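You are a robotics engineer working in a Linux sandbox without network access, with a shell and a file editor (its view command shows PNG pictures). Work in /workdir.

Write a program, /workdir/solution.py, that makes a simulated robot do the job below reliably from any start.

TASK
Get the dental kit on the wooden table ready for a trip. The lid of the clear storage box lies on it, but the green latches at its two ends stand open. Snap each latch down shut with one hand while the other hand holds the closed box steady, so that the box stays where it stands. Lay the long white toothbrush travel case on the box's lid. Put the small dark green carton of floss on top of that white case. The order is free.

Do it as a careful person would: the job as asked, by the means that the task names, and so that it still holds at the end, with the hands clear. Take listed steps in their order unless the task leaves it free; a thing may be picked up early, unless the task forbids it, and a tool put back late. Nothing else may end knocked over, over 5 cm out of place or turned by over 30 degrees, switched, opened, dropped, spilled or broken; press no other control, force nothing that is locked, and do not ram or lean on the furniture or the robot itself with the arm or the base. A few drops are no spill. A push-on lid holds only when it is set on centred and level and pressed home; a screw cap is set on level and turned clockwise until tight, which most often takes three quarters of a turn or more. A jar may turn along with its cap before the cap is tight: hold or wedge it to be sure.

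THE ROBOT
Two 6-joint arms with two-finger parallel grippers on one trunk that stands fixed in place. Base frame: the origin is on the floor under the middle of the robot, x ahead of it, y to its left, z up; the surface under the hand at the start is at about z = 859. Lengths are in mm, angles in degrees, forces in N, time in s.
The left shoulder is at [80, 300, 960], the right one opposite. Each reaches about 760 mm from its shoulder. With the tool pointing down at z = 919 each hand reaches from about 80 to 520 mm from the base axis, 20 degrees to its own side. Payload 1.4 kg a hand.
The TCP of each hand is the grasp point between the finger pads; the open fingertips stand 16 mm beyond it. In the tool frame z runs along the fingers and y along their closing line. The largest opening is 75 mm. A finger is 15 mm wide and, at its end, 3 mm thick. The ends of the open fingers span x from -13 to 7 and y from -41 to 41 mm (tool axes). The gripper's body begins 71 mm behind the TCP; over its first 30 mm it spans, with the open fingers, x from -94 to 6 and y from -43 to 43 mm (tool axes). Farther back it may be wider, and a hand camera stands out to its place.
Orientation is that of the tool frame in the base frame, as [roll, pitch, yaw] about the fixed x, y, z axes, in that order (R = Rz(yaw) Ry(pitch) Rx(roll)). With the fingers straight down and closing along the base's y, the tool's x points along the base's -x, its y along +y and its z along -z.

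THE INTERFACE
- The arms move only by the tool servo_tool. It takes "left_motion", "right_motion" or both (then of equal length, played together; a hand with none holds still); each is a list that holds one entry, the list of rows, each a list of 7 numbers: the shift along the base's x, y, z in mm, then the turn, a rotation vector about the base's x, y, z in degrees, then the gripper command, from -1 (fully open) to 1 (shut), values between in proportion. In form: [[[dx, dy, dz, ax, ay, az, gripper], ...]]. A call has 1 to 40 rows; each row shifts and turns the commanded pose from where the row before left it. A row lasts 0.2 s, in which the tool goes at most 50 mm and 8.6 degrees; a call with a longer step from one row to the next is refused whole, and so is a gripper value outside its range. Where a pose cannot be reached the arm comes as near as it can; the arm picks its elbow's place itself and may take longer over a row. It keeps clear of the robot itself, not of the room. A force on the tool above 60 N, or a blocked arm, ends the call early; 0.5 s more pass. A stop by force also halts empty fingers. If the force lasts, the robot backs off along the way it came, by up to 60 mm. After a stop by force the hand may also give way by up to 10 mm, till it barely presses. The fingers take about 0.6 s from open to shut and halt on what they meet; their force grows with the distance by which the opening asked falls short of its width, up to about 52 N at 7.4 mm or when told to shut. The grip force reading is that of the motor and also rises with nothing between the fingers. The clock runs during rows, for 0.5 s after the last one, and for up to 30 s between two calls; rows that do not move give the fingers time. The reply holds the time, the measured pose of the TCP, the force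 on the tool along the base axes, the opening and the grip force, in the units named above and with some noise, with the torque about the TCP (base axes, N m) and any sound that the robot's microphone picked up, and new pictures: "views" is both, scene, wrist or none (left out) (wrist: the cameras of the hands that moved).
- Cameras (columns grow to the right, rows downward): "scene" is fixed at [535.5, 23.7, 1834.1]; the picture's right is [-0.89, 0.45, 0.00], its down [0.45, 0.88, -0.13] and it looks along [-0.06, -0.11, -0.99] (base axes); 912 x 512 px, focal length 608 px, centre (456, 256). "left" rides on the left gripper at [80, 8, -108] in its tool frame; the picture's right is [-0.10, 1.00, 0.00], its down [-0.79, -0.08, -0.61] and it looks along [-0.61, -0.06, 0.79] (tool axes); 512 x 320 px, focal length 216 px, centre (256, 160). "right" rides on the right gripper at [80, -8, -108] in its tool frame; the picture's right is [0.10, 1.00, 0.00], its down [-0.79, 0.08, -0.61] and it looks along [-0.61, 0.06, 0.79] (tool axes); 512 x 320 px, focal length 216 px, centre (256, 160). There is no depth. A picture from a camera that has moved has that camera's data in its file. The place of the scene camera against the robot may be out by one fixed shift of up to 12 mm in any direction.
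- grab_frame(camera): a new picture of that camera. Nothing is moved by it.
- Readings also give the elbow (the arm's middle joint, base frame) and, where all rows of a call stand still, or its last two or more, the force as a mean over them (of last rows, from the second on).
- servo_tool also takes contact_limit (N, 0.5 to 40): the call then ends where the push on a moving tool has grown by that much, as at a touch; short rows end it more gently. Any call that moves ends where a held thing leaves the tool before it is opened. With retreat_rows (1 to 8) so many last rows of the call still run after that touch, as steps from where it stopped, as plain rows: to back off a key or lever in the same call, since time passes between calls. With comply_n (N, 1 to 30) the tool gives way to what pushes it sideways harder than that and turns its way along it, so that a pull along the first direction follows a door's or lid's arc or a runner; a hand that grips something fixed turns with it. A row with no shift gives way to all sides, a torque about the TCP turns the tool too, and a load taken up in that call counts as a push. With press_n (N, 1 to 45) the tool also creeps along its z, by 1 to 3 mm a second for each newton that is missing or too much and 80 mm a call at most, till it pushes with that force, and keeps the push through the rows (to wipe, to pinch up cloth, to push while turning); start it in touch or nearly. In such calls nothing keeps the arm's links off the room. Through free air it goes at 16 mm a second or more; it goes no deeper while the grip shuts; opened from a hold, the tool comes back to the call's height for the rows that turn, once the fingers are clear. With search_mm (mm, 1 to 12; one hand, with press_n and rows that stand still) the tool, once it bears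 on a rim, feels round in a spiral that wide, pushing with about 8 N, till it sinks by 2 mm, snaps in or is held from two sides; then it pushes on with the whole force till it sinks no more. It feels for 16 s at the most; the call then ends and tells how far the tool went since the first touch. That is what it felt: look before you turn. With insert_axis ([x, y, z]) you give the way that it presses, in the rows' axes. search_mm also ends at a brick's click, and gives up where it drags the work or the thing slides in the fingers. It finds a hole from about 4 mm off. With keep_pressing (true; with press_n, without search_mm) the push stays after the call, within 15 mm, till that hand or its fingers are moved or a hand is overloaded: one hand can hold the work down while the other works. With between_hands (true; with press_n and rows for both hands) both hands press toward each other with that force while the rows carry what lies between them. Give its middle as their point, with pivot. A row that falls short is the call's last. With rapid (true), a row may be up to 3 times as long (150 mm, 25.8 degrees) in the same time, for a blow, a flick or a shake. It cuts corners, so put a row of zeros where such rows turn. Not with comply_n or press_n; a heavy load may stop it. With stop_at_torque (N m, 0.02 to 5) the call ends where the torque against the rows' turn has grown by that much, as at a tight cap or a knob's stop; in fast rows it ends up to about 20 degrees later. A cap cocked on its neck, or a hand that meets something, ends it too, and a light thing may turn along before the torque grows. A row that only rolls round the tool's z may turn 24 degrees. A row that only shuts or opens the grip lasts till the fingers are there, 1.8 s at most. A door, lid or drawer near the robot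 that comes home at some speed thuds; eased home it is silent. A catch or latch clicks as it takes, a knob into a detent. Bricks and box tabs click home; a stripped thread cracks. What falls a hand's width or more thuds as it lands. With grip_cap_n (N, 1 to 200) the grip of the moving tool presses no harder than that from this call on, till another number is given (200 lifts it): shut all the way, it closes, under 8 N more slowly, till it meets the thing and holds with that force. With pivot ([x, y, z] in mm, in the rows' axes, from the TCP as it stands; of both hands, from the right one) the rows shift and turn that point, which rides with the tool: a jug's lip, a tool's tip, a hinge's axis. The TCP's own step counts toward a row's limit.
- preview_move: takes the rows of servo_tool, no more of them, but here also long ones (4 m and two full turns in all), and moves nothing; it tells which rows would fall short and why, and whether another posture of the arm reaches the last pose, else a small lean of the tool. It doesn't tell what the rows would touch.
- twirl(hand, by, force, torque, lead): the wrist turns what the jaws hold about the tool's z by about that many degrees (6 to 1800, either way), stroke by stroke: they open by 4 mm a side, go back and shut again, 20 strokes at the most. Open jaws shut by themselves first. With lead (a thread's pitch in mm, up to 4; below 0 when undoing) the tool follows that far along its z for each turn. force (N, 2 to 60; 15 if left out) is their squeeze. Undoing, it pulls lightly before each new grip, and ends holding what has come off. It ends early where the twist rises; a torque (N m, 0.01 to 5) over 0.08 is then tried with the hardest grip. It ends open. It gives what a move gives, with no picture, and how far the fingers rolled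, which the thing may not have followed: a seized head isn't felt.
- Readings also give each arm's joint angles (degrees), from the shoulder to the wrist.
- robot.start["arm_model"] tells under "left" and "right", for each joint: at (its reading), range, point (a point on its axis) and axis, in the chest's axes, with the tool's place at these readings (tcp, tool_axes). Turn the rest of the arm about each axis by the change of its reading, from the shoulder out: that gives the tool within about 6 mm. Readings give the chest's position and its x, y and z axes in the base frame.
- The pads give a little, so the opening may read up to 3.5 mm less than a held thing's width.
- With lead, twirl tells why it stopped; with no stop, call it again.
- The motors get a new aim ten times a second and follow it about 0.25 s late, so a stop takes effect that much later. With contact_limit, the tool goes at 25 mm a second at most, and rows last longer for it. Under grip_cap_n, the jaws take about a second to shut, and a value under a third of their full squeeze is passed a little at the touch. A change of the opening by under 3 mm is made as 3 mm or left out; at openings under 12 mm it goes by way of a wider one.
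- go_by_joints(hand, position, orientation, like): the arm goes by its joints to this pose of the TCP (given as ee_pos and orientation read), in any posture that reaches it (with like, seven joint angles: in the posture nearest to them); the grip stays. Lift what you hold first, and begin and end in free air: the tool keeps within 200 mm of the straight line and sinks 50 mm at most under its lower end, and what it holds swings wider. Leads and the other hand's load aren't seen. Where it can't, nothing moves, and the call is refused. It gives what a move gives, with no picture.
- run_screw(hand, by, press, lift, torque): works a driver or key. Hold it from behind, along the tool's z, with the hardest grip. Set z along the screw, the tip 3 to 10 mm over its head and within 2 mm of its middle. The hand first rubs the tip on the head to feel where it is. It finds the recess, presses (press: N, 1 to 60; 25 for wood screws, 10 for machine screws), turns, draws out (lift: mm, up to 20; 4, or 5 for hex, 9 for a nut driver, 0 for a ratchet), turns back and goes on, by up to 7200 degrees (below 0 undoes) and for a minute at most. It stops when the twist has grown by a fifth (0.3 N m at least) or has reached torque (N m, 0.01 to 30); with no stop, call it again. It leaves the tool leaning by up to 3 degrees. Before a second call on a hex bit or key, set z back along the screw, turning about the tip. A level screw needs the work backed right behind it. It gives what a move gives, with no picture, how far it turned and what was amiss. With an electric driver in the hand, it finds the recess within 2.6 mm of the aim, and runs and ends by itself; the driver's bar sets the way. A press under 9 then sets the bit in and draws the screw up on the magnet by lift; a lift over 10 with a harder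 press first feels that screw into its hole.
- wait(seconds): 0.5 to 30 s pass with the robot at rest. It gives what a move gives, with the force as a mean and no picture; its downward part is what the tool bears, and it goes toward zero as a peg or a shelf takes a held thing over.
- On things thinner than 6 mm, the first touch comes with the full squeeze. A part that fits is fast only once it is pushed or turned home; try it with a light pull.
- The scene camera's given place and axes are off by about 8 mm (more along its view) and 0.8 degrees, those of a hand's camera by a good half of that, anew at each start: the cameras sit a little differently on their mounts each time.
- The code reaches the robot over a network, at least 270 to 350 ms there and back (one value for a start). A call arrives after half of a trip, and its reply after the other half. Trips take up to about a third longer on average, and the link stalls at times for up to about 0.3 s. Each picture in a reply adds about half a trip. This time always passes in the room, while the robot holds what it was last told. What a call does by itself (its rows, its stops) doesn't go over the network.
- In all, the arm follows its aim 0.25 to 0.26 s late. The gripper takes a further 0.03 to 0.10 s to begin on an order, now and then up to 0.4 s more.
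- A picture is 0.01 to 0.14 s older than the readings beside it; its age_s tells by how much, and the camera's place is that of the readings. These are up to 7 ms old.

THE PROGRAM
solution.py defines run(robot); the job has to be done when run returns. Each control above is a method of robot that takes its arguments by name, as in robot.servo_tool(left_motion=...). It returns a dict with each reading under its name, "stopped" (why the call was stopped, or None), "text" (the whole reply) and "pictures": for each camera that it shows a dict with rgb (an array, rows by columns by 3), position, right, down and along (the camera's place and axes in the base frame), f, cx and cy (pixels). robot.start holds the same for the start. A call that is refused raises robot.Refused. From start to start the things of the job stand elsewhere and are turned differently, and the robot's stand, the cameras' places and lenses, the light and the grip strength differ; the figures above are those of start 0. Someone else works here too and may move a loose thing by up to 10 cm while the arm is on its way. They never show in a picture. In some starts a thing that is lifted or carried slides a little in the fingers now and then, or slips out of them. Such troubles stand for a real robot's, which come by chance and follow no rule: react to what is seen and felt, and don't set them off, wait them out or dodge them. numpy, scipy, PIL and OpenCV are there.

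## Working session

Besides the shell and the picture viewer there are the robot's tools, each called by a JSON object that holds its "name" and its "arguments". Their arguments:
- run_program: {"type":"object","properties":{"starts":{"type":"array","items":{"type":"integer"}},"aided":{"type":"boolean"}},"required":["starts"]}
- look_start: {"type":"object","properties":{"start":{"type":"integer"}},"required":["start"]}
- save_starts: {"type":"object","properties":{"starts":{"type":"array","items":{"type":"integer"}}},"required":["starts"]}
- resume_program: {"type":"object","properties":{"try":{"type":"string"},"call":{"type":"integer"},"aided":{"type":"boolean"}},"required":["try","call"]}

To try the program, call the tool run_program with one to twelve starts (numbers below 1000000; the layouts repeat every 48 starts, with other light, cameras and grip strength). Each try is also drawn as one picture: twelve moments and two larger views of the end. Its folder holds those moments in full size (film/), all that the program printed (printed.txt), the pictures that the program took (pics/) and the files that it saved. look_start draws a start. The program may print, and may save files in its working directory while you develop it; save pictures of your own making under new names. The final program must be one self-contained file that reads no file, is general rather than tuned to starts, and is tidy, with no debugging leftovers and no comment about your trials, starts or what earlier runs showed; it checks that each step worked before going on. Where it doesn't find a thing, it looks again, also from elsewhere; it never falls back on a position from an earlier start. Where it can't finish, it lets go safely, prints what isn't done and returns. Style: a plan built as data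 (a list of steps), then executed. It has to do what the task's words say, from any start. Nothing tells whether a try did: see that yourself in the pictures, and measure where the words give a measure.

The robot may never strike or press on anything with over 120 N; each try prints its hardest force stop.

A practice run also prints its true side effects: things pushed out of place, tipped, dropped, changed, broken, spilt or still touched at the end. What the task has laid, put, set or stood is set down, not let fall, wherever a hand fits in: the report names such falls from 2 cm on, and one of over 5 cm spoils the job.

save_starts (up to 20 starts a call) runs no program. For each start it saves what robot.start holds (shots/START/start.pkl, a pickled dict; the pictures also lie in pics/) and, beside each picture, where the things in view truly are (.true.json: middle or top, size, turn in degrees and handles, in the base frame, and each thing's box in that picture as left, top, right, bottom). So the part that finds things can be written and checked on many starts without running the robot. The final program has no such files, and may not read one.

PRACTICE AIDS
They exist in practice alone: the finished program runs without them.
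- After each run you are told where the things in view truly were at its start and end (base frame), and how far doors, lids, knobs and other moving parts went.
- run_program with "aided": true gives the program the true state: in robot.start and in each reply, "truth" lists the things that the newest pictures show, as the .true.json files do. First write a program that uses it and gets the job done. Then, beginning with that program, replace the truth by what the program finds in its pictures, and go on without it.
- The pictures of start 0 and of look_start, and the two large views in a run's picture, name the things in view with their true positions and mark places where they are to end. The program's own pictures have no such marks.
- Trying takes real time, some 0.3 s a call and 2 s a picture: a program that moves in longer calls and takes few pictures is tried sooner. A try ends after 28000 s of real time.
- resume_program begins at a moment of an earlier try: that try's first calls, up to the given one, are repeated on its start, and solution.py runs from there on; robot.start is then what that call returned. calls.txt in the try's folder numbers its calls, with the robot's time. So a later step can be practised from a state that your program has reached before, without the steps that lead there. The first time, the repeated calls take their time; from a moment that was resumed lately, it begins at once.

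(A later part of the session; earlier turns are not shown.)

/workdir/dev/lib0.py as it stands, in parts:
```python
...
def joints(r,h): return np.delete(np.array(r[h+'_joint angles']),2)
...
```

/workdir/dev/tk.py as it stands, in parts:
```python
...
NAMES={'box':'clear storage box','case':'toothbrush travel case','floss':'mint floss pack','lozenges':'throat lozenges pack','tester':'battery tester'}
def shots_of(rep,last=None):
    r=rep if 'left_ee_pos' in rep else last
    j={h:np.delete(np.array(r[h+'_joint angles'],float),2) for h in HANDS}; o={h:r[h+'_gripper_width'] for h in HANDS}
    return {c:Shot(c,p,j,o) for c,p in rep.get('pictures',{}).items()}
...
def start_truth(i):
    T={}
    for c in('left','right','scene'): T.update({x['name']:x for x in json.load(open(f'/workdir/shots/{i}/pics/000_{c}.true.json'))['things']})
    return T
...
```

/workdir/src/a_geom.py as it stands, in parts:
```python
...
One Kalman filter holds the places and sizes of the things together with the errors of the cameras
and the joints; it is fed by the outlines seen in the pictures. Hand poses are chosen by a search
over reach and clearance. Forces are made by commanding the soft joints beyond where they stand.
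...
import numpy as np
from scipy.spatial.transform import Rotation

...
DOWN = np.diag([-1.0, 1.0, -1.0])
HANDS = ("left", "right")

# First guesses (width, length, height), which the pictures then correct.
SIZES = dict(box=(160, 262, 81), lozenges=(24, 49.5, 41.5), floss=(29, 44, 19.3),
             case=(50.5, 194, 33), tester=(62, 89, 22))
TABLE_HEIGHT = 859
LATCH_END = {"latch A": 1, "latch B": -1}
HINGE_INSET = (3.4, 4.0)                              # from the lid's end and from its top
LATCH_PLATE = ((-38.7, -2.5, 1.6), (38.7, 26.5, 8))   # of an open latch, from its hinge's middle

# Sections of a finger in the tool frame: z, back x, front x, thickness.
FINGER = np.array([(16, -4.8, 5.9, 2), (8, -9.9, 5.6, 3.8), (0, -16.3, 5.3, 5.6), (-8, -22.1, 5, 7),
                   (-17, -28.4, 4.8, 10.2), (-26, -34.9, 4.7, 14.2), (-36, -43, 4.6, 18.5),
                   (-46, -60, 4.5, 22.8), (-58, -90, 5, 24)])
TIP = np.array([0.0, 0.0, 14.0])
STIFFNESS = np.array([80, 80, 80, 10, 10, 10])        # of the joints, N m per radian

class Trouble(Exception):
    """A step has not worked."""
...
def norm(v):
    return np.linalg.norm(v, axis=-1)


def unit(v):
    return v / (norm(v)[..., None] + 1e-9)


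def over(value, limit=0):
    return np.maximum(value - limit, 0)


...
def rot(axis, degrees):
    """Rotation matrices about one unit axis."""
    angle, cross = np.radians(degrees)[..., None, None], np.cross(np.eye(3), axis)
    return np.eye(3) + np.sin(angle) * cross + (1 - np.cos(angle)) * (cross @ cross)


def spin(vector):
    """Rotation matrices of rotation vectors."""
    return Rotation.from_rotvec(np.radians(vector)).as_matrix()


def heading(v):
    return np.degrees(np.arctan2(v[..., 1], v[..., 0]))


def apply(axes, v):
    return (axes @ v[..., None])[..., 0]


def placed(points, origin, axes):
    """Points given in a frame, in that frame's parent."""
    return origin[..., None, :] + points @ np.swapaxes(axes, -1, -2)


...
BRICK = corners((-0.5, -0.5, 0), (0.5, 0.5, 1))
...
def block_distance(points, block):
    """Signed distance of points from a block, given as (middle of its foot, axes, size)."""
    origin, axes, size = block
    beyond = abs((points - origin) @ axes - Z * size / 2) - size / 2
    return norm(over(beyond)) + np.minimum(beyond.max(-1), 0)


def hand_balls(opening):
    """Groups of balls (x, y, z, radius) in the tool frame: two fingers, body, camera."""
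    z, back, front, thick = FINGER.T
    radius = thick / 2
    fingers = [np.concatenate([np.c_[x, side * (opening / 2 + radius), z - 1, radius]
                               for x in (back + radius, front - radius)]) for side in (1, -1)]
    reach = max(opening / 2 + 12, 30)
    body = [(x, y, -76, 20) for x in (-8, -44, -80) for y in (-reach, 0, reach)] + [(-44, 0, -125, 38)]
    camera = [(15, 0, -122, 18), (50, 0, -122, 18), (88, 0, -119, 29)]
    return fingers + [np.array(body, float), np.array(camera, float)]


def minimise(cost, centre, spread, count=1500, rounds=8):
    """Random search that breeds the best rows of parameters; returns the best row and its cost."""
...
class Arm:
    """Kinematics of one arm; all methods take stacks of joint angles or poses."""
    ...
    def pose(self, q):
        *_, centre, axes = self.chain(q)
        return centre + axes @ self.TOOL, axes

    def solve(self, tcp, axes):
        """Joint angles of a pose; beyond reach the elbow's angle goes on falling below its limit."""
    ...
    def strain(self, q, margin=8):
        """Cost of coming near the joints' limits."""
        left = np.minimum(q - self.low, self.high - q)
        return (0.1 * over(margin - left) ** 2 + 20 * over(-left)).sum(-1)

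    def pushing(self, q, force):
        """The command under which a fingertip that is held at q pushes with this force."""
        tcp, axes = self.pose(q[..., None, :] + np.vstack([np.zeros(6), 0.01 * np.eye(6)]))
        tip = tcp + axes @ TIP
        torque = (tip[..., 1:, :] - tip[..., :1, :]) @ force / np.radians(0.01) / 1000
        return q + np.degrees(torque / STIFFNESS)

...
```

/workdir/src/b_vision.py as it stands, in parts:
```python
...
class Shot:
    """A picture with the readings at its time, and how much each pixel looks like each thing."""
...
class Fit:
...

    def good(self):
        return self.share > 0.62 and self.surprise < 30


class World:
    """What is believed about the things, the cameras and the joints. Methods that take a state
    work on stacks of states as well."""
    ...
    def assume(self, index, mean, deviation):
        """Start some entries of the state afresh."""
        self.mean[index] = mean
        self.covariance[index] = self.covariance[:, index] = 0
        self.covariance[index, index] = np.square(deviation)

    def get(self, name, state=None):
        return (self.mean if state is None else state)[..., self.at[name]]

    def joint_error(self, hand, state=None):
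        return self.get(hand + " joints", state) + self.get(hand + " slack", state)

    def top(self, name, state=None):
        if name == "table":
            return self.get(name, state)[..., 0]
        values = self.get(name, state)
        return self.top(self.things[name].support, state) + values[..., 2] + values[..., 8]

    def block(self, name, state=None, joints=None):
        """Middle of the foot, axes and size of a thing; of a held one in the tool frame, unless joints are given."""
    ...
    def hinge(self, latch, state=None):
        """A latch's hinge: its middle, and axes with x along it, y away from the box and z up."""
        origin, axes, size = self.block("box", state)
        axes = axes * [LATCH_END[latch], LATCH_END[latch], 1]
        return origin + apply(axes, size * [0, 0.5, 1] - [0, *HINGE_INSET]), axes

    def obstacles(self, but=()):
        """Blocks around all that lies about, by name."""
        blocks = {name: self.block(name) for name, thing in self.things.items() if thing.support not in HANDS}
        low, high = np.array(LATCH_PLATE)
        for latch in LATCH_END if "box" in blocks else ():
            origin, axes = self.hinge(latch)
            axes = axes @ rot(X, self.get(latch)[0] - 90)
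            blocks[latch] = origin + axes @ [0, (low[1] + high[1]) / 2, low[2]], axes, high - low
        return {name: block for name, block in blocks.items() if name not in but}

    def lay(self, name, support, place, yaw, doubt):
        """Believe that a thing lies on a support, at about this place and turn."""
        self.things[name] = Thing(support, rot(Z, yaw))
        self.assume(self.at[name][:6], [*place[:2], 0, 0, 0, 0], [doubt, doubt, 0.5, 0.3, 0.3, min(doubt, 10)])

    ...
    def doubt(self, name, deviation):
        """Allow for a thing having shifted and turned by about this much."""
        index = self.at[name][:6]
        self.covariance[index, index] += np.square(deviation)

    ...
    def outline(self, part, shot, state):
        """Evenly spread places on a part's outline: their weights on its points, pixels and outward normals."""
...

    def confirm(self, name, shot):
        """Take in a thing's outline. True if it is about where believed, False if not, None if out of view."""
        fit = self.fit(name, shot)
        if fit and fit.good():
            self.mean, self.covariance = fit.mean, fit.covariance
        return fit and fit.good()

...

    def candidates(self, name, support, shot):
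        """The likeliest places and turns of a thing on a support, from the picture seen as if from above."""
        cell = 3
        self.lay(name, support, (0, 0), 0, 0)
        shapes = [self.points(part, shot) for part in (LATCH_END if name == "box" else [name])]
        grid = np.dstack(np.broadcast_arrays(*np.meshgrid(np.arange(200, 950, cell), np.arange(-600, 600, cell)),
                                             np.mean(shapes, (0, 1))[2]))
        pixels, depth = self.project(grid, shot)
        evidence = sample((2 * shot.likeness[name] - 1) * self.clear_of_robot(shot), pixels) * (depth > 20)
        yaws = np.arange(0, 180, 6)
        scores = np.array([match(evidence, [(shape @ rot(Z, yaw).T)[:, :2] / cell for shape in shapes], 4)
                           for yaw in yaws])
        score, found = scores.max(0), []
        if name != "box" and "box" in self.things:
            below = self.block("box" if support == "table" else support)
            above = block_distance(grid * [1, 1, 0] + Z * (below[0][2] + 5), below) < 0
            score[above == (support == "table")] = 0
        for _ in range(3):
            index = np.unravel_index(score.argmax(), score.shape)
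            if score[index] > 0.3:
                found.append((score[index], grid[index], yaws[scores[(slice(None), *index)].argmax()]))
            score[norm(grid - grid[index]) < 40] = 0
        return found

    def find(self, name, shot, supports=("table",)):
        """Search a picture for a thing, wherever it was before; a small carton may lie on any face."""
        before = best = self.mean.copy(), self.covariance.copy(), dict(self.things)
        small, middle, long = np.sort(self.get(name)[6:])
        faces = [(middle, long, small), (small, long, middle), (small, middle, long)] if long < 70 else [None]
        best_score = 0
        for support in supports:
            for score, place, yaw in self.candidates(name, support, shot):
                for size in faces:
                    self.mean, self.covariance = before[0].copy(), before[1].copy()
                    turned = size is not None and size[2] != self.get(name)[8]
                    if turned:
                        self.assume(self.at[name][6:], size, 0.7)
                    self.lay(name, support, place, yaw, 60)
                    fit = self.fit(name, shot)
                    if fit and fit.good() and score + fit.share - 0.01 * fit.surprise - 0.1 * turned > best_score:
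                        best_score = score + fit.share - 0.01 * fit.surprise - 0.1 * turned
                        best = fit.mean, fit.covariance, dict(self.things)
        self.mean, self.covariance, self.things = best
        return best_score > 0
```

View /workdir/dev/z.png

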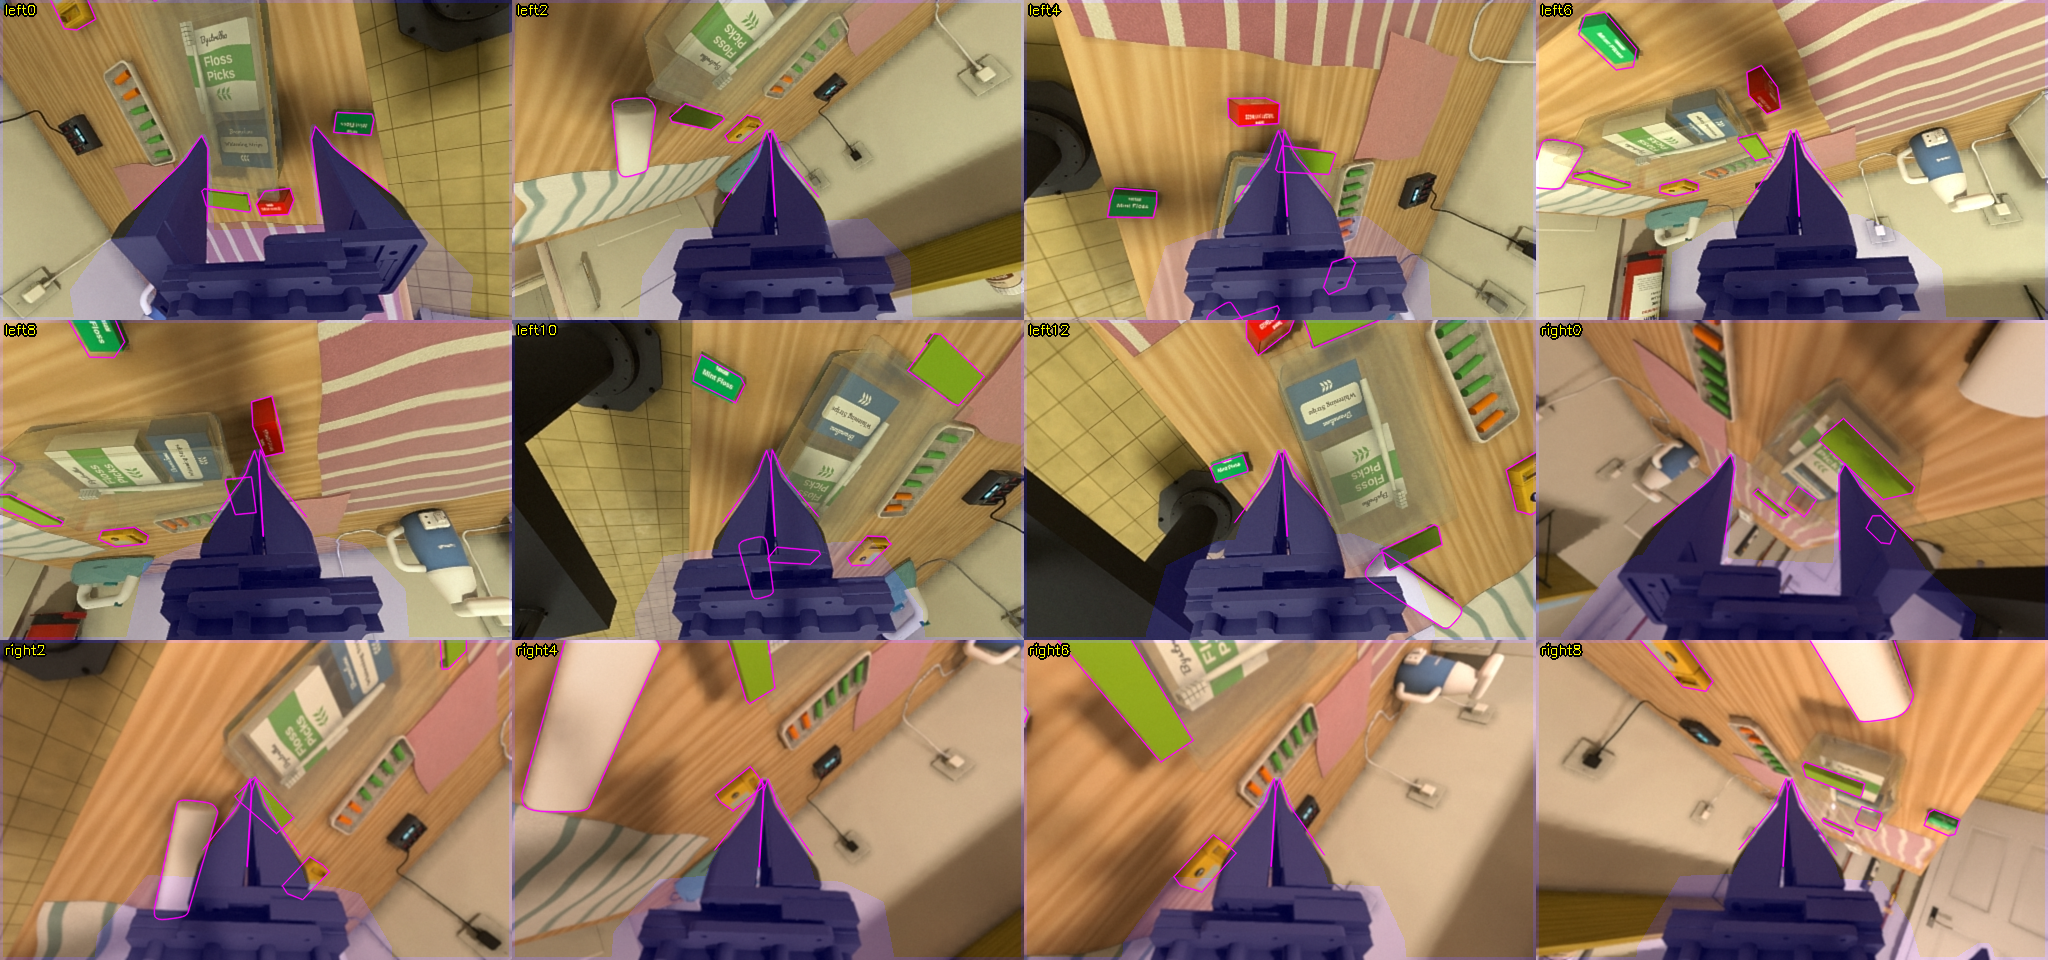

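```bash
cd /workdir; python3 - <<'E'
s=open('src/b_vision.py').read()
a=s.index('    def confirm(self'); b=s.index('    def candidates(')
s=s[:a]+'''    def confirm(self, name, shot, may_have_moved=False):
        """Take in a thing's outline. True if it is about where believed, False if not, None if out of view."""
        fit = self.fit(name, shot)
        if fit and may_have_moved:
            before = self.covariance.copy()
            self.doubt(name, (7, 0, 6, 3, 12, 3) if self.things[name].support in HANDS else (20, 20, 0, 0, 0, 10))
            moved, self.covariance = self.fit(name, shot), before
            if moved and moved.good() and moved.merit() > fit.merit() + 0.06:
                fit = moved
        if fit and fit.good():
            self.mean, self.covariance = fit.mean, fit.covariance
        return fit and fit.good()

    def observe(self, shot, loose=()):
        """Take in a picture, last of all the things that may have moved; tells of each what confirm tells."""
        if shot.camera in HANDS:
            self.assume(self.at[shot.camera + " slack"], 0, [0.25, 0.25, 0.3, 0.4, 0.4, 0.4])
            if shot.openings[shot.camera] > 70:
                self.confirm("fingers", shot)
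        names = sorted(self.things, key=lambda name: (name in loose and name != "box", list(SIZES).index(name)))
        return {name: self.confirm(name, shot, name in loose) for name in names}

'''+s[b:]
s=s.replace('''    def good(self):
        return self.share > 0.62 and self.surprise < 30
''','''    def good(self):
        return bool(self.share > 0.62 and self.surprise < 30)

    def merit(self):
        return self.share - 0.01 * self.surprise
''')
s=s.replace("score + fit.share - 0.01 * fit.surprise - 0.1 * turned","score + fit.merit() - 0.2 * turned")
open('src/b_vision.py','w').write(s)
E
cat > src/c_motion.py <<'E'


# ---------------------------------------------------------------- choosing poses

ROUGH_HAND = np.array([(0, 0, 4, 14), (-12, 0, -22, 28), (-38, 0, -66, 58), (-44, 0, -120, 42),
                       (40, 0, -122, 22), (88, 0, -119, 30)], float)
TRUNK = np.array([20.0, 0, 700]), np.eye(3), np.array([240.0, 900, 220])
TIP_RADIUS = 4
PICK_BACKOFF = (90, 35, 0)      # along the fingers: the far look, the near look, the grasp


def leaning(rows):
    """Tool axes from rows of (lean about x, lean about y, roll)."""
    return spin(rows[..., :3] * [1, 1, 0]) @ rot(Z, rows[..., 2]) @ DOWN


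def latch_forces(outward, push):
    """The pushing and the holding hand's forces; the holder takes most of the push and adds friction."""
    return -push * (outward + 0.12 * Z), 0.68 * push * outward - (13 + 0.7 * push) * Z


class Planner:
    """Chooses true joint angles that reach a goal with room to spare."""

    def __init__(self, world):
        self.world, self.arms = world, world.arms

    def gaps(self, hand, q, balls, but=()):
        """The arm's distance from the table, from the robot's trunk and from each thing."""
        centres, radii = self.arms[hand].balls(q, balls)
        distances = [centres[..., 2] - self.world.top("table")]
        distances += [block_distance(centres, block) for block in (TRUNK, *self.world.obstacles(but).values())]
        return np.stack([(distance - radii).min(-1) for distance in distances], -1)

    def arm_gap(self, hand, q, other_q):
        own, own_radii = self.arms[hand].balls(q, ROUGH_HAND)
        other, radii = self.arms[OTHER[hand]].balls(other_q, ROUGH_HAND)
        between = cdist(own.reshape(-1, 3), other.reshape(-1, 3)) - np.resize(radii, other.size // 3)
        return (between.min(-1).reshape(own.shape[:-1]) - own_radii).min(-1)

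    def crowding(self, hand, q, balls, but=()):
        """Cost of a working pose near the table or near things; the fingertips may go nearer than the rest."""
        tips = balls[:, 2] > -20
        near, rest = self.gaps(hand, q, balls[tips], but), self.gaps(hand, q, balls[~tips], but)
        return (over(9 - near[..., 1:]) ** 2).sum(-1) + 0.5 * (over(12 - rest) ** 2).sum(-1)

    def load(self, hand, opening):
        """The balls of a hand together with points over what it holds."""
        balls = hand_balls(opening)
        for name, thing in self.world.things.items():
            if thing.support == hand:
                origin, axes, size = self.world.block(name)
                points = np.vstack([BRICK * size * [1, share, 1] for share in (0.15, 0.45, 0.75, 1)])
                balls.append(np.c_[placed(points, origin, axes), np.zeros(len(points))])
        return np.vstack(balls)

    def route(self, hand, start, goal, opening, other_q):
        """A smooth path of joint angles that keeps away from the things and from the other arm."""
        arm, balls = self.arms[hand], self.load(hand, opening)
        way = np.linspace(0, 1, 15)[:, None]
        line = start + (goal - start) * way ** 2 * (3 - 2 * way)

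        def paths(rows):
            return line + 3 * way * (1 - way) * ((1 - way) * rows[..., None, :6] + way * rows[..., None, 6:])

        def gaps(q):
            return np.concatenate([self.gaps(hand, q, balls), self.arm_gap(hand, q, other_q)[..., None]], -1)

        def cost(rows):
            q = paths(rows)
            length = norm(np.diff(arm.pose(q)[0], axis=-2)) + 2 * norm(np.diff(q, axis=-2))
            return (over(wanted - gaps(q)) ** 2).sum((-1, -2)) + arm.strain(q).sum(-1) + 0.5 * length.sum(-1)

        free, tcp = gaps(line), arm.pose(line)[0]
        wanted = np.minimum(32, np.minimum(*(free[k] + 0.35 * norm(tcp - tcp[k])[:, None] for k in (0, -1))))
        if (free > wanted - 3).all():
            return line
        path = paths(minimise(cost, np.zeros(12), np.tile([25, 35, 35, 35, 25, 25], 2), 240, 10)[0])
        if (gaps(path) < np.minimum(free[[0, -1]].min(0), 5) - 4).any():
            raise Trouble(f"no free way for the {hand} hand")
        return np.clip(path, arm.low, arm.high)

    def view(self, hand, points, other_q, distance, seen_from=()):
        """A pose from which the hand's camera has these points in view, away from earlier viewpoints."""
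        arm, (mount, mount_axes) = self.arms[hand], self.world.mounts[hand]

        def cost(q):
            tcp, axes = arm.pose(q)
            eye = tcp + axes @ mount
            local = (points - eye[:, None]) @ axes @ mount_axes
            across, down = np.degrees([abs(np.arctan2(local[..., 0], local[..., 2])),
                                       np.arctan2(local[..., 1], local[..., 2])])
            hidden = over(across, 42) + over(abs(down), 30) + over(np.minimum(down + 9, 34 - across + 0.4 * down))
            sight = eye - points.mean(0)
            return ((hidden ** 2).mean(-1) + ((norm(sight) - distance) / 20) ** 2 + 40 * (1 - unit(sight)[:, 2])
                    + sum(over(160 - norm(eye - earlier)) ** 2 / 300 for earlier in seen_from) + arm.strain(q, 12)
                    + (over(65 - self.gaps(hand, q, self.load(hand, 75))) ** 2).sum(-1)
                    + over(60 - self.arm_gap(hand, q, other_q)) ** 2 + 15 * (1 + axes[:, 2, 2]) + (q[:, 5] / 50) ** 2)

        return minimise(cost, [0, 15, 85, 30, 90, 0], [70, 50, 55, 52, 45, 100])[0]

    def latch_stroke(self, hand, latch, rows, depth):
        """Joint angles that take the fingertip from above a latch round with it till it is down."""
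        origin, axes = self.world.hinge(latch)
        angle = np.radians([90, 90, 90, 68, 45, 22, 0])
        along = np.r_[15, 15, np.linspace(15, depth, 5)]
        above = LATCH_PLATE[1][2] + TIP_RADIUS + np.array([55, 18, 0, 0, 0, 0, 0])
        tips = np.c_[0 * angle, along * np.sin(angle) + above * np.cos(angle),
                     above * np.sin(angle) - along * np.cos(angle)]
        tool = leaning(rows)[..., None, :, :]
        tips = placed(tips, origin, axes) + rows[..., None, 3:] * axes[:, 0]
        tips[..., 0, :] = tips[..., 1, :] - 40 * tool[..., 0, :, 2]
        return self.arms[hand].solve(tips - tool @ TIP, tool)

    def lid_touch(self, hand, latch, rows):
        """Joint angles that bring the fingertip from above down on the lid."""
        origin, axes = self.world.hinge(latch)
        tool = leaning(rows)[..., None, :, :]
        tips = origin + rows[..., None, 3:] @ axes.T[:2] + np.outer(np.array([45, 18, 0]) + HINGE_INSET[1] + 3, Z)
        return self.arms[hand].solve(tips - tool @ TIP, tool)

    def latching(self, pusher, latch):
        """How one hand best pushes a latch while the other holds the box: the cost and both hands' rows."""
        holder, balls = OTHER[pusher], np.vstack(hand_balls(0))
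        forces = latch_forces(self.world.hinge(latch)[1][:, 1], 25)
        origin, axes, size = self.world.block("box")
        shut_box = origin, axes, size + [12, 2 * (LATCH_PLATE[1][2] - HINGE_INSET[0]), 0]
        wedge = np.minimum(0.16 * norm(balls[:, :3] - TIP) - 1.5, 15)

        def touching(hand, q, force):
            arm = self.arms[hand]
            tcp, tool = arm.pose(q[:, -1])
            gap = block_distance(placed(balls[:, :3], tcp, tool), shut_box) - balls[:, 3]
            return (arm.strain(q).max(-1) + 0.2 * arm.strain(arm.pushing(q[:, -1], force), 3)
                    + 3 * (over(wedge - gap)[:, balls[:, 2] < 10] ** 2).max(-1) + 15 * (1 + tool[:, 2, 2])
                    + self.crowding(hand, q[:, -1], balls, ("box", latch)))

        def push_cost(rows):
            q = self.latch_stroke(pusher, latch, rows, 23)
            return touching(pusher, q, forces[0]) + (rows[:, 3] / 12) ** 2

        def hold_cost(rows):
            q = self.lid_touch(holder, latch, rows)
            aims = self.arms[holder].pushing(q[:, -1], forces[1]), self.arms[pusher].pushing(stroke[-1], forces[0])
            return (touching(holder, q, forces[1]) + 0.3 * (over(35 - self.arm_gap(holder, q, stroke[::3])) ** 2).max(-1)
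                    + 0.02 * over(20 - self.arm_gap(holder, *aims)) ** 2
                    + ((rows[:, 3] - push[3]) / 12) ** 2 + ((rows[:, 4] + 180) / 25) ** 2)

        push, first = minimise(push_cost, [0, 0, 0, 0], [85, 85, 180, 24], 4000)
        stroke = self.latch_stroke(pusher, latch, push, 23)
        hold, second = minimise(hold_cost, [0, 0, 0, 0, -155], [65, 65, 180, 50, 65], 3000)
        return first + second, push, hold

    def setting_down(self, hand, target, grip, rows, heights):
        """Joint angles that hold a thing at these heights over a target.
        grip: the thing's foot and axes in the tool frame; rows: (across, along, turn) on the target."""
        origin, axes, size = self.world.block(target)
        tool = rot(Z, heading(axes[:, 0]) + rows[..., 2]) @ np.swapaxes(grip[1], -1, -2)
        tcp = origin + rows[..., :2] @ axes.T[:2] + size[2] * Z - apply(tool, grip[0])
        return self.arms[hand].solve(tcp[..., None, :] + np.outer(heights, Z), tool[..., None, :, :])

    def setting_cost(self, hand, name, target, grip, rows, balls):
        q = self.setting_down(hand, target, grip, rows, (30, 0))
        cost = self.arms[hand].strain(q).max(-1) + self.crowding(hand, q[:, 1], balls[balls[:, 2] < -20], (name,))
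        askew = abs((rows[:, 2] + 90) % 180 - 90)
        if target != "box":
            return cost + (askew / 25) ** 2 + (rows[:, 1] / 15) ** 2
        origin, axes, _ = self.world.block(target)
        from_other = norm((origin + rows[:, :2] @ axes.T[:2] - self.arms[OTHER[hand]].base)[:, :2])
        return (cost + (askew / 12) ** 2 + (rows[:, 0] / 10) ** 2 + (rows[:, 1] / 10) ** 2
                + (over(from_other, 540) / 20) ** 2)

    def setting(self, hand, name, target):
        """The best row for setting down what the hand holds."""
        origin, axes, size = self.world.block(name)
        balls = np.vstack(hand_balls(min(abs(axes[1]) @ size + 20, 75)))
        return minimise(lambda rows: self.setting_cost(hand, name, target, (origin, axes), rows, balls),
                        [0, 0, 0], LEEWAY[target], 1000)[0]

    def grip(self, name, quarter, rows):
        """A thing's foot and axes in the tool frame, and the opening that goes round it.
        rows: (tilt about the closing line, roll and turn against the thing, shift along the thing)."""
        size = self.world.block(name)[2]
        tool = rot(Z, 90 * quarter + rows[..., 2]) @ rot(X, rows[..., 1]) @ rot(Y, rows[..., 0]) @ DOWN
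        width = size[1 - quarter % 2]
        opening = min(width + 26, 75)
        height = 5 + 5.5 * abs(tool[..., 2, 0]) + opening / 2 * abs(tool[..., 2, 1])
        middle = rows[..., 3:4] * Y * (size[1] > 70) + size[2] / 2 * Z
        tip = middle + tool[..., 2] * ((height - size[2] / 2) / tool[..., 2, 2])[..., None]
        axes = np.swapaxes(tool, -1, -2)
        return (FINGER[0, 0] * Z - apply(axes, tip), axes), opening

    def taking(self, hand, name, grip):
        """Joint angles that approach a thing and end with it at this place in the tool frame."""
        origin, axes, _ = self.world.block(name)
        tool = (axes @ np.swapaxes(grip[1], -1, -2))[..., None, :, :]
        return self.arms[hand].solve(origin - apply(tool, grip[0][..., None, :] + np.outer(PICK_BACKOFF, Z)), tool)

    def transfer(self, hand, name, target, quarter):
        """The best grasp from one side that also lets the hand set the thing on its target: cost and row."""
        def cost(rows):
            grip, opening = self.grip(name, quarter, rows)
            balls, q = np.vstack(hand_balls(opening)), self.taking(hand, name, grip)
            return (self.arms[hand].strain(q).max(-1) + self.crowding(hand, q[:, 1:], balls, (name,)).max(-1)
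                    + self.crowding(hand, q[:, 2], balls[balls[:, 2] < -70])
                    + self.setting_cost(hand, name, target, grip, rows[:, 4:], balls)
                    + ((rows[:, :4] / [18, 3, 3, 12]) ** 2).sum(-1) + opening / 5)

        row, least = minimise(cost, np.zeros(7), [55, 22, 18, 60, *LEEWAY[target]], 2400, 10)
        return least, row


# ---------------------------------------------------------------- moving

class Body:
    """Drives the arms by joint angles and keeps the newest readings."""
    FRICTION = np.array([0.3, 0.6, 0.7, 1.1, 0.45, 0.35])    # degrees by which a moving joint trails

    def __init__(self, robot):
        self.robot, self.clicks = robot, 0
        self.arms = {hand: Arm(hand, robot.start) for hand in HANDS}
        shots = self.read(robot.start)
        self.world = World(self.arms, shots)
        for hand in HANDS:
            self.world.observe(shots[hand])
        self.command = dict(self.joints)
        self.aim = dict(self.openings)
        self.way = {hand: np.zeros(6, int) for hand in HANDS}
        self.lead = {hand: np.outer([0, 1, -1], self.FRICTION) for hand in HANDS}

    def read(self, reply):
        self.joints = {hand: np.delete(np.array(reply[hand + "_joint angles"], float), 2) for hand in HANDS}
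        self.openings = {hand: reply[hand + "_gripper_width"] for hand in HANDS}
        self.clicks += any(line.startswith("heard") and "click" in line for line in reply["text"].splitlines())
        return {camera: Shot(camera, picture, self.joints, self.openings)
                for camera, picture in (reply.get("pictures") or {}).items()}

    def true(self, hand):
        return self.joints[hand] + self.world.joint_error(hand)

    def drive(self, commands, step=30, rest=0, **options):
        """Send the hands through lists of commanded joint angles, by at most step mm a row."""
        paths = {hand: np.vstack([self.command[hand], np.clip(path, self.arms[hand].low - [0, 0, 4, 0, 0, 0] + 0.5,
                                                              self.arms[hand].high - 0.5)])
                 for hand, path in commands.items()}

        def rows(hand, q):
            tcp, axes = self.arms[hand].pose(q)
            turns = Rotation.from_matrix(axes[1:] @ np.swapaxes(axes[:-1], 1, 2)).as_rotvec()
            return np.c_[np.diff(tcp, axis=0), np.degrees(turns), np.full(len(turns), 1 - self.aim[hand] / 37.5)]

        def along(path, marks):
            return np.stack([np.interp(marks, np.arange(len(path)), column) for column in path.T], -1)

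        count = len(next(iter(paths.values())))
        marks = np.linspace(0, count - 1, 20 * count - 19)
        fine = np.array([rows(hand, along(path, marks)) for hand, path in paths.items()])
        need = np.maximum(norm(fine[..., :3]) / step, norm(fine[..., 3:6]) / min(7.5, step / 2)).max(0)
        run = np.r_[0, np.cumsum(need + 1e-9)]
        marks = np.interp(np.linspace(0, run[-1], int(run[-1]) + 2), run, marks)
        marks = np.r_[marks, [marks[-1]] * rest]
        for first in range(0, len(marks) - 1, 40):
            pieces = {hand: along(path, marks[first:first + 41]) for hand, path in paths.items()}
            reply = self.robot.servo_tool(**{hand + "_motion": [rows(hand, q).tolist()] for hand, q in pieces.items()},
                                          **options)
            shots = self.read(reply)
            if reply["stopped"] or "out of reach" in reply["text"]:
                self.command.update({hand: self.joints[hand] for hand in paths})
                raise Trouble(f"a move ended early ({reply['stopped'] or 'out of reach'})")
            self.command.update({hand: q[-1] for hand, q in pieces.items()})
        return shots

    def follow(self, hand, path, step=30, within=None):
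        """Move through true joint angles, leading each joint by its friction; then correct till within so many mm."""
        path = np.atleast_2d(path) - self.world.joint_error(hand)
        each, arm = np.arange(6), self.arms[hand]
        for _ in range(4):
            commands, start, last = [], self.joints[hand], self.joints[hand]
            for q in path:
                moving = abs(q - last) > 0.08
                self.way[hand] = np.where(moving, np.sign(q - last), self.way[hand]).astype(int)
                lead = self.lead[hand][self.way[hand], each]
                commands += [q + lead] if commands else [start + lead, q + lead]
                last = np.where(moving, q, last)
            self.drive({hand: commands}, step, rest=1)
            trail = self.command[hand] - self.joints[hand] - lead
            moved = (self.joints[hand] - start) * self.way[hand] > 0.05
            self.lead[hand][self.way[hand], each] += np.clip(trail, -0.5, 0.5) * (moved | (trail * self.way[hand] > 0))
            path = path[-1:]
            if within is None or norm(arm.pose(path[0])[0] - arm.pose(self.joints[hand])[0]) < within:
                return

    def fingers(self, hand, opening, force=200):
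        self.aim[hand] = min(opening, 75)
        self.drive({hand: [self.command[hand]]}, rest=3, grip_cap_n=force)

    def shoot(self, camera):
        hand = camera if camera in HANDS else HANDS[0]
        return self.drive({hand: [self.command[hand]]}, views="wrist" if camera in HANDS else "scene")[camera]
E
python3 - <<'E'
s=open('/workdir/src/a_geom.py').read()
s=s.replace('from scipy.spatial.transform','from scipy.spatial.distance import cdist\nfrom scipy.spatial.transform')
s=s.replace('HANDS = ("left", "right")\n','HANDS = ("left", "right")\nOTHER = dict(left="right", right="left")\n')
s=s.replace('TABLE_HEIGHT = 859\n','''TABLE_HEIGHT = 859
SUPPORTS = dict(case=("table", "box"), floss=("table", "box", "case"))    # where a thing may be found
LEEWAY = dict(box=(38, 30, 200), case=(0, 55, 200))   # for what is set on a thing: across, along, turn
GRIP_FORCE = dict(case=16, floss=9)
''')
open('/workdir/src/a_geom.py','w').write(s)
E
cat > dev/t4.py <<'E'
from tk import *
def true_world(i):
    s,sh,w=load(i); T=start_truth(i); w.mean[w.at['table']]=T['clear storage box']['foot_top_z'][0]
    for n,k in NAMES.items():
        if k in T:
            t=T[k]; w.lay(n,'table',t['centre'],t['yaw']+(90 if t['size'][0]>t['size'][1] else 0),1)
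    return w
if __name__=='__main__':
  for i in map(int,sys.argv[2:]) if len(sys.argv)>2 else range(36):
    w=true_world(i); P=Planner(w); o=[]; t=time.time()
    if 'l' in sys.argv[1]:
      for l in LATCH_END:
        (c,pu,ho),h=min(((P.latching(h,l),h) for h in HANDS),key=lambda x:x[0][0]); hg=w.hinge(l)
        o.append('%s %s c%.0f z%s'%(hg[0][:2].astype(int),h[0],c,(np.degrees(np.arcsin(leaning(pu)[:,2]@hg[1]))[:2]).astype(int)))
    if 't' in sys.argv[1]:
      for n,tg,h in(('case','box','right'),('floss','case','left')):
        (c,r),q=min(((P.transfer(h,n,tg,q),q) for q in((1,3) if n=='case' else range(4))),key=lambda x:x[0][0])
        o.append('%s c%.0f q%d %s'%(n,c,q,r.round().astype(int)))
        b=w.block(tg); w.lay(n,tg,b[0]+b[1][:,:2]@r[4:6],heading(b[1][:,0])+r[6],1)
    print(i,*o,'%.0fs'%(time.time()-t),flush=True)
E
export OMP_NUM_THREADS=1; (python3 dev/t4.py l > /tmp/l.txt 2>&1 & python3 dev/t4.py t > /tmp/t.txt 2>&1; wait); cat /tmp/l.txt /tmp/t.txt | tr -s ' '
```

```text
0 [ 560 -187] r c2 z[-15 -13] [499 59] l c1 z[ 5 -13] 4s
1 [614 -65] r c3 z[-21 -12] [591 189] l c3 z[ 15 -11] 4s
2 [537 -86] r c2 z[-12 -11] [560 168] l c2 z[ 16 -10] 4s
3 [482 -36] r c2 z[ 0 -13] [649 156] l c8 z[ 52 -11] 5s
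4 [514 -70] r c2 z[ -6 -13] [589 174] l c2 z[ 19 -13] 5s
5 [ 520 -176] r c1 z[-14 -10] [467 72] l c1 z[ 3 -12] 4s
6 [ 488 -182] r c3 z[ 0 -13] [655 10] l c8 z[ 53 -11] 4s
7 [ 498 -109] r c1 z[ -6 -11] [533 143] l c1 z[ 13 -10] 5s
8 [ 606 -163] r c4 z[-37 -9] [441 31] l c1 z[ 0 -13] 4s
9 [623 -33] r c9 z[-59 -11] [408 105] l c2 z[ 0 -13] 5s
10 [436 -52] r c1 z[ 0 -13] [515 190] l c1 z[ 14 -10] 4s
11 [648 -71] r c557 z[-29 23] [397 -26] l c3 z[ 0 -13] 5s
12 [421 -52] r c1 z[ -3 -11] [426 202] l c1 z[ 5 -10] 4s
13 [375 -78] r c3 z[ 0 -13] [626 -33] r c677 z[-28 28] 5s
14 [498 -73] r c2 z[ -3 -13] [645 135] l c6 z[ 45 -11] 4s
15 [442 76] r c2 z[ 3 -14] [669 191] l c161 z[81 -3] 4s
16 [ 509 -109] r c2 z[ -5 -12] [612 123] l c3 z[ 24 -13] 5s
17 [ 461 -110] r c1 z[ -3 -11] [492 142] l c1 z[ 9 -10] 5s
18 [ 481 -142] r c1 z[ -6 -10] [468 112] l c1 z[ 3 -10] 5s
19 [587 -77] r c2 z[-17 -12] [560 175] l c2 z[ 12 -11] 5s
20 [402 22] r c3 z[ 0 -13] [655 57] l c640 z[28 26] 4s
21 [640 -21] r c60 z[-68 -6] [411 89] l c3 z[ 0 -13] 4s
22 [391 -66] r c1 z[ 0 -13] [562 122] l c3 z[ 27 -13] 5s
23 [492 -36] r c1 z[ -7 -12] [527 216] l c2 z[ 14 -10] 4s
24 [ 510 -208] r c1 z[ -8 -10] [519 46] l c1 z[ 10 -10] 5s
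25 [ 604 -166] r c3 z[-17 -13] [587 88] l c3 z[ 15 -11] 5s
26 [419 8] r c3 z[ 0 -12] [672 39] l c800 z[27 31] 5s
27 [ 439 -175] r c1 z[ 0 -12] [538 59] l c1 z[ 15 -13] 5s
28 [457 -98] r c2 z[ 0 -12] [618 100] l c5 z[ 41 -10] 4s
29 [445 -78] r c1 z[ 0 -12] [552 152] l c2 z[ 16 -13] 5s
30 [589 -9] r c6 z[-47 -11] [390 151] l c2 z[ 0 -13] 5s
31 [559 -54] r c2 z[-21 -13] [432 166] l c2 z[ 0 -12] 5s
32 [517 -45] r c2 z[ -7 -13] [588 199] l c3 z[ 19 -13] 5s
33 [422 -12] r c2 z[ 0 -13] [631 134] l c10 z[56 -8] 5s
34 [ 562 -105] r c2 z[-15 -10] [545 149] l c2 z[ 10 -10] 4s
35 [609 70] r c221 z[-85 -1] [356 109] l c3 z[ 0 -13] 5s
0 case c28 q3 [-36 -1 -1 0 12 -7 -16] floss c18 q1 [-43 1 0 0 0 -2 26] 6s
1 case c73 q1 [-49 -18 -8 -10 18 -2 178] floss c18 q1 [ -44 1 0 1 0 1 -150] 5s
2 case c55 q1 [-43 9 4 22 22 10 138] floss c18 q3 [-40 -1 -1 0 0 -1 147] 5s
3 case c22 q1 [ -44 -1 0 -4 5 7 -182] floss c18 q0 [-36 0 0 0 0 -1 6] 6s
4 case c36 q1 [-40 -8 -7 -1 9 8 173] floss c19 q3 [-42 1 1 0 0 -1 42] 6s
5 case c20 q3 [-32 -1 -1 1 5 -3 -12] floss c17 q1 [-39 1 0 0 0 -3 21] 5s
6 case c40 q1 [-31 1 0 10 22 7 175] floss c27 q2 [-46 -4 -5 3 0 -17 192] 6s
7 case c20 q3 [-38 -1 0 4 2 3 -7] floss c17 q0 [-33 0 0 0 0 -1 174] 6s
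8 case c26 q1 [-35 2 1 -1 5 -9 15] floss c16 q1 [-38 0 0 0 0 -5 -2] 6s
9 case c24 q3 [-45 1 1 3 6 -1 197] floss c28 q0 [ 18 -10 3 1 0 9 11] 6s
10 case c31 q1 [ -47 6 2 -22 0 -2 -180] floss c13 q3 [ 22 -1 0 0 0 0 200] 6s
11 case c21 q3 [ -27 0 0 2 -2 -8 -178] floss c21 q0 [ -41 1 0 0 0 6 -154] 6s
12 case c23 q3 [-24 -6 -3 3 6 5 -4] floss c12 q1 [ 18 -1 0 0 0 0 184] 5s
13 case c18 q1 [-23 0 0 -2 4 4 181] floss c19 q2 [-39 0 0 0 0 -5 197] 6s
14 case c24 q1 [-43 0 0 -7 11 3 175] floss c19 q0 [-39 0 0 0 0 -1 4] 5s
15 case c27 q3 [-46 2 0 19 -2 13 6] floss c14 q1 [-32 0 0 0 0 0 167] 5s
16 case c24 q3 [-40 -1 0 4 9 2 -5] floss c18 q0 [ -38 0 0 0 0 0 -181] 6s
17 case c18 q1 [-30 -1 0 -3 2 2 176] floss c15 q3 [-32 1 0 0 0 1 23] 6s
18 case c34 q3 [-28 3 7 -22 16 3 -21] floss c15 q3 [ -32 1 0 0 0 -1 -154] 6s
19 case c31 q1 [-46 -3 -1 -10 18 0 157] floss c19 q1 [ -43 1 1 0 0 0 -141] 6s
20 case c20 q3 [-38 0 0 3 -1 2 4] floss c18 q2 [-34 1 0 0 0 4 16] 5s
21 case c24 q1 [-45 1 1 -5 8 -2 14] floss c14 q1 [-33 0 0 0 0 -4 -6] 6s
22 case c17 q1 [ -27 0 0 -2 1 2 -181] floss c16 q2 [ -24 0 0 0 0 -1 -179] 6s
23 case c22 q3 [-44 -1 0 5 3 -1 -9] floss c16 q3 [ -33 1 0 0 0 1 -147] 6s
24 case c44 q3 [-47 8 1 33 10 0 -5] floss c23 q0 [ -46 4 2 1 0 -1 -187] 6s
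25 case c44 q1 [-45 -2 -1 -8 25 -5 162] floss c21 q2 [ -46 0 0 0 0 3 -190] 6s
26 case c21 q3 [-38 1 0 3 0 6 4] floss c19 q0 [ -37 1 0 0 0 4 -161] 6s
27 case c18 q3 [-20 0 -1 -1 7 5 -3] floss c18 q0 [-34 0 0 0 0 -1 175] 6s
28 case c20 q3 [-35 0 0 3 6 1 -2] floss c18 q0 [ -37 0 0 0 0 1 -177] 6s
29 case c18 q3 [-32 0 0 2 1 2 -2] floss c16 q0 [-26 0 0 -1 0 0 179] 6s
30 case c28 q1 [-46 2 2 -4 7 1 25] floss c13 q1 [-24 0 0 0 0 -2 -3] 6s
31 case c27 q1 [-46 -2 -1 -3 8 -4 154] floss c16 q2 [ -26 0 0 0 0 2 -188] 6s
32 case c24 q1 [-45 -1 0 -11 6 8 169] floss c20 q3 [-41 1 1 0 0 -1 45] 6s
33 case c21 q3 [-39 0 1 -9 -3 3 -2] floss c15 q1 [-34 -1 0 0 0 2 159] 6s
34 case c35 q1 [-47 6 1 -20 17 1 161] floss c18 q2 [ -35 0 0 0 0 2 -185] 6s
35 case c23 q1 [-40 4 3 0 3 -1 10] floss c13 q1 [-22 0 0 1 0 -1 0] 6s
```

```bash
cd /workdir; python3 - <<'E'
s=open('src/c_motion.py').read()
a=s.index('    def latch_stroke('); b=s.index('    def setting_down(')
s=s[:a]+'''    def latch_stroke(self, hand, latch, finger, rows, depth=23):
        """Joint angles that take a fingertip from above a latch round with it till it is down.
        finger: 0 for both together, 1 or -1 for one of the open ones; rows: leaning and shift along the hinge."""
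        origin, axes = self.world.hinge(latch)
        plate = axes @ rot(X, [0, 0, 0, -22, -45, -68, -90])
        tool = leaning(rows)
        above = LATCH_PLATE[1][2] + abs(plate[..., 2] @ tool) @ TIP_HALF + [20, 20, 0, 0, 0, 0, 0]
        tips = (origin + plate[..., 1] * np.r_[15, 15, np.linspace(15, depth, 5)][:, None]
                + plate[..., 2] * above[..., None] + rows[..., None, 3:] * axes[:, 0])
        tips[..., 0, :] += 22 * (Z - tool[..., 2])
        return self.arms[hand].solve(tips - (tool @ fingertip(finger))[..., None, :], tool[..., None, :, :])

    def lid_touch(self, hand, latch, rows):
        """Joint angles that bring the shut fingertips down on the lid; rows: leaning and place from the hinge."""
        origin, axes = self.world.hinge(latch)
        tool = leaning(rows)[..., None, :, :]
        tips = origin + rows[..., None, 3:] @ axes.T[:2] + np.outer(np.array([40, 18, 0]) + HINGE_INSET[1] + 3, Z)
        return self.arms[hand].solve(tips - tool @ fingertip(0), tool)

    def touch_cost(self, hand, latch, finger, q, force):
        """Cost of strokes q that end with a fingertip, and nothing else, pushing on the box."""
        arm, balls, tip = self.arms[hand], np.vstack(hand_balls(75 * abs(finger))), fingertip(finger)
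        tcp, tool = arm.pose(q[:, -1])
        centres = placed(balls[:, :3], tcp, tool)
        origin, axes, size = self.world.block("box")
        from_box = block_distance(centres, (origin, axes, size + 12 * X)) - balls[:, 3]
        from_latch = block_distance(centres, self.world.plate(latch, 0)) - balls[:, 3]
        higher = centres[..., 2] - (tcp + tool @ tip)[:, 2:]
        too_near = np.maximum(np.minimum(0.16 * norm(balls[:, :3] - tip) - 1.5, 10) - from_box,
                              np.minimum(0.2 * higher - 0.5, 10) - from_latch)
        return (arm.strain(q).max(-1) + 0.2 * arm.strain(arm.pushing(q[:, -1], tip, force), 3)
                + 3 * over(too_near).max(-1) ** 2 + 15 * (1 + tool[:, 2, 2])
                + self.crowding(hand, q[:, -1], balls, ("box", latch)))

    def latch_push(self, hand, latch, finger):
        """The best way for this finger to push a latch: cost and row."""
        force = latch_forces(self.world.hinge(latch)[1][:, 1], 25)[0]

        def cost(rows):
            q = self.latch_stroke(hand, latch, finger, rows)
            return self.touch_cost(hand, latch, finger, q, force) + (rows[:, 3] / 12) ** 2 + 5 * abs(finger)

        return minimise(cost, np.zeros(4), [85, 85, 180, 24], 3000, 10)[::-1]

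    def box_hold(self, hand, latch, finger, stroke):
        """The best row for holding the box against the other hand's stroke."""
        (origin, axes), pusher = self.world.hinge(latch), self.arms[OTHER[hand]]
        push, force = latch_forces(axes[:, 1], 25)
        tcp, tool = pusher.pose(stroke[-1])
        line = (tcp + tool @ fingertip(finger) - origin) @ axes[:, 0]
        other_aim = pusher.pushing(stroke[-1], fingertip(finger), push)

        def cost(rows):
            q = self.lid_touch(hand, latch, rows)
            aim = self.arms[hand].pushing(q[:, -1], fingertip(0), force)
            return (self.touch_cost(hand, latch, 0, q, force) + 0.02 * over(20 - self.arm_gap(hand, aim, other_aim)) ** 2
                    + 0.3 * over(35 - self.arm_gap(hand, q, stroke[::3])).max(-1) ** 2
                    + ((rows[:, 3] - line) / 12) ** 2 + ((rows[:, 4] + 180) / 25) ** 2)

        return minimise(cost, [0, 0, 0, 0, -155], [65, 65, 180, 50, 65], 3000)[0]

'''+s[b:]
s=s.replace('TIP_RADIUS = 4\n','TIP_HALF = np.array([5.3, 1.5, 2])     # half the size of a fingertip\n')
open('src/c_motion.py','w').write(s)
s=open('src/a_geom.py').read()
s=s.replace('TIP = np.array([0.0, 0.0, 14.0])\n','')
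s=s.replace('''def hand_balls(''','''def fingertip(finger):
    """In the tool frame: the tip of the shut fingers (0) or of one of the open ones (1, -1)."""
    return np.array([0.5, 38.5 * finger, 14])


def hand_balls(''')
s=s.replace('def pushing(self, q, force):','def pushing(self, q, tip, force):').replace('tip = tcp + axes @ TIP','tip = tcp + axes @ tip')
open('src/a_geom.py','w').write(s)
s=open('src/b_vision.py').read()
a=s.index('    def obstacles('); b=s.index('    def lay(')
s=s[:a]+'''    def plate(self, latch, angle):
        """The block of a latch that stands open by this angle."""
        (origin, axes), (low, high) = self.hinge(latch), np.array(LATCH_PLATE)
        axes = axes @ rot(X, angle - 90)
        return origin + axes @ [0, (low[1] + high[1]) / 2, low[2]], axes, high - low

    def obstacles(self, but=()):
        """Blocks around all that lies about, by name."""
        blocks = {name: self.block(name) for name, thing in self.things.items() if thing.support not in HANDS}
        if "box" in blocks:
            blocks.update({latch: self.plate(latch, self.get(latch)[0]) for latch in LATCH_END})
        return {name: block for name, block in blocks.items() if name not in but}

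'''+s[b:]
open('src/b_vision.py','w').write(s)
s=open('dev/t4.py').read()
a=s.index("        (c,pu,ho),h="); b=s.index("    if 't' in")
s=s[:a]+'''        (c,pu),h,f=min(((P.latch_push(h,l,f),h,f) for h in HANDS for f in(0,1,-1)),key=lambda x:x[0][0]); hg=w.hinge(l); q=P.latch_stroke(h,l,f,pu)
        if c>4:o.append('%s %s f%d c%.0f s%.0f z%s x%s q%s'%(hg[0][:2].astype(int),h[0],f,c,pu[3],(np.degrees(np.arcsin(leaning(pu)[:,2]@hg[1]))).astype(int),(np.degrees(np.arcsin(leaning(pu)[:,0]@hg[1]))).astype(int),q[-1].astype(int)))
'''+s[b:]
open('dev/t4.py','w').write(s)
E
OMP_NUM_THREADS=1 python3 dev/t4.py l 3 9 11 13 15 20 21 26 33 35 | tr -s ' '
```

```text
3 [649 156] l f0 c5 s-4 z[ 49 -5 -39] x[ -5 -83 2] q[ 0 56 51 33 54 56] 6s
9 [623 -33] r f0 c7 s3 z[-56 -5 -32] x[ 6 -83 0] q[10 61 47 27 47 54] 6s
11 [648 -71] r f-1 c66 s22 z[-80 3 -9] x[ 0 -64 -25] q[ 3 68 42 6 19 36] 6s
13 [626 -33] l f1 c19 s-20 z[ 76 1 -13] x[ -7 -47 -41] q[15 62 47 7 29 22] 6s
15 [669 191] l f1 c18 s-18 z[ 74 0 -15] x[ -7 -58 -30] q[-6 61 49 16 25 23] 6s
20 [655 57] l f1 c52 s-24 z[79 4 -9] x[ -4 -43 -45] q[ 5 65 46 8 20 15] 6s
21 [640 -21] r f0 c12 s22 z[-65 -2 -24] x[ 3 -86 0] q[ 8 64 45 20 39 55] 6s
26 [672 39] l f1 c135 s-24 z[80 6 -6] x[ 0 -45 -44] q[ 6 70 39 -1 21 27] 6s
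33 [631 134] l f0 c7 s-10 z[ 55 -4 -33] x[ -4 -85 2] q[ 0 59 50 34 43 47] 6s
35 [609 70] r f-1 c19 s17 z[-76 0 -13] x[ 7 -53 -35] q[19 65 44 6 31 29] 6s
```

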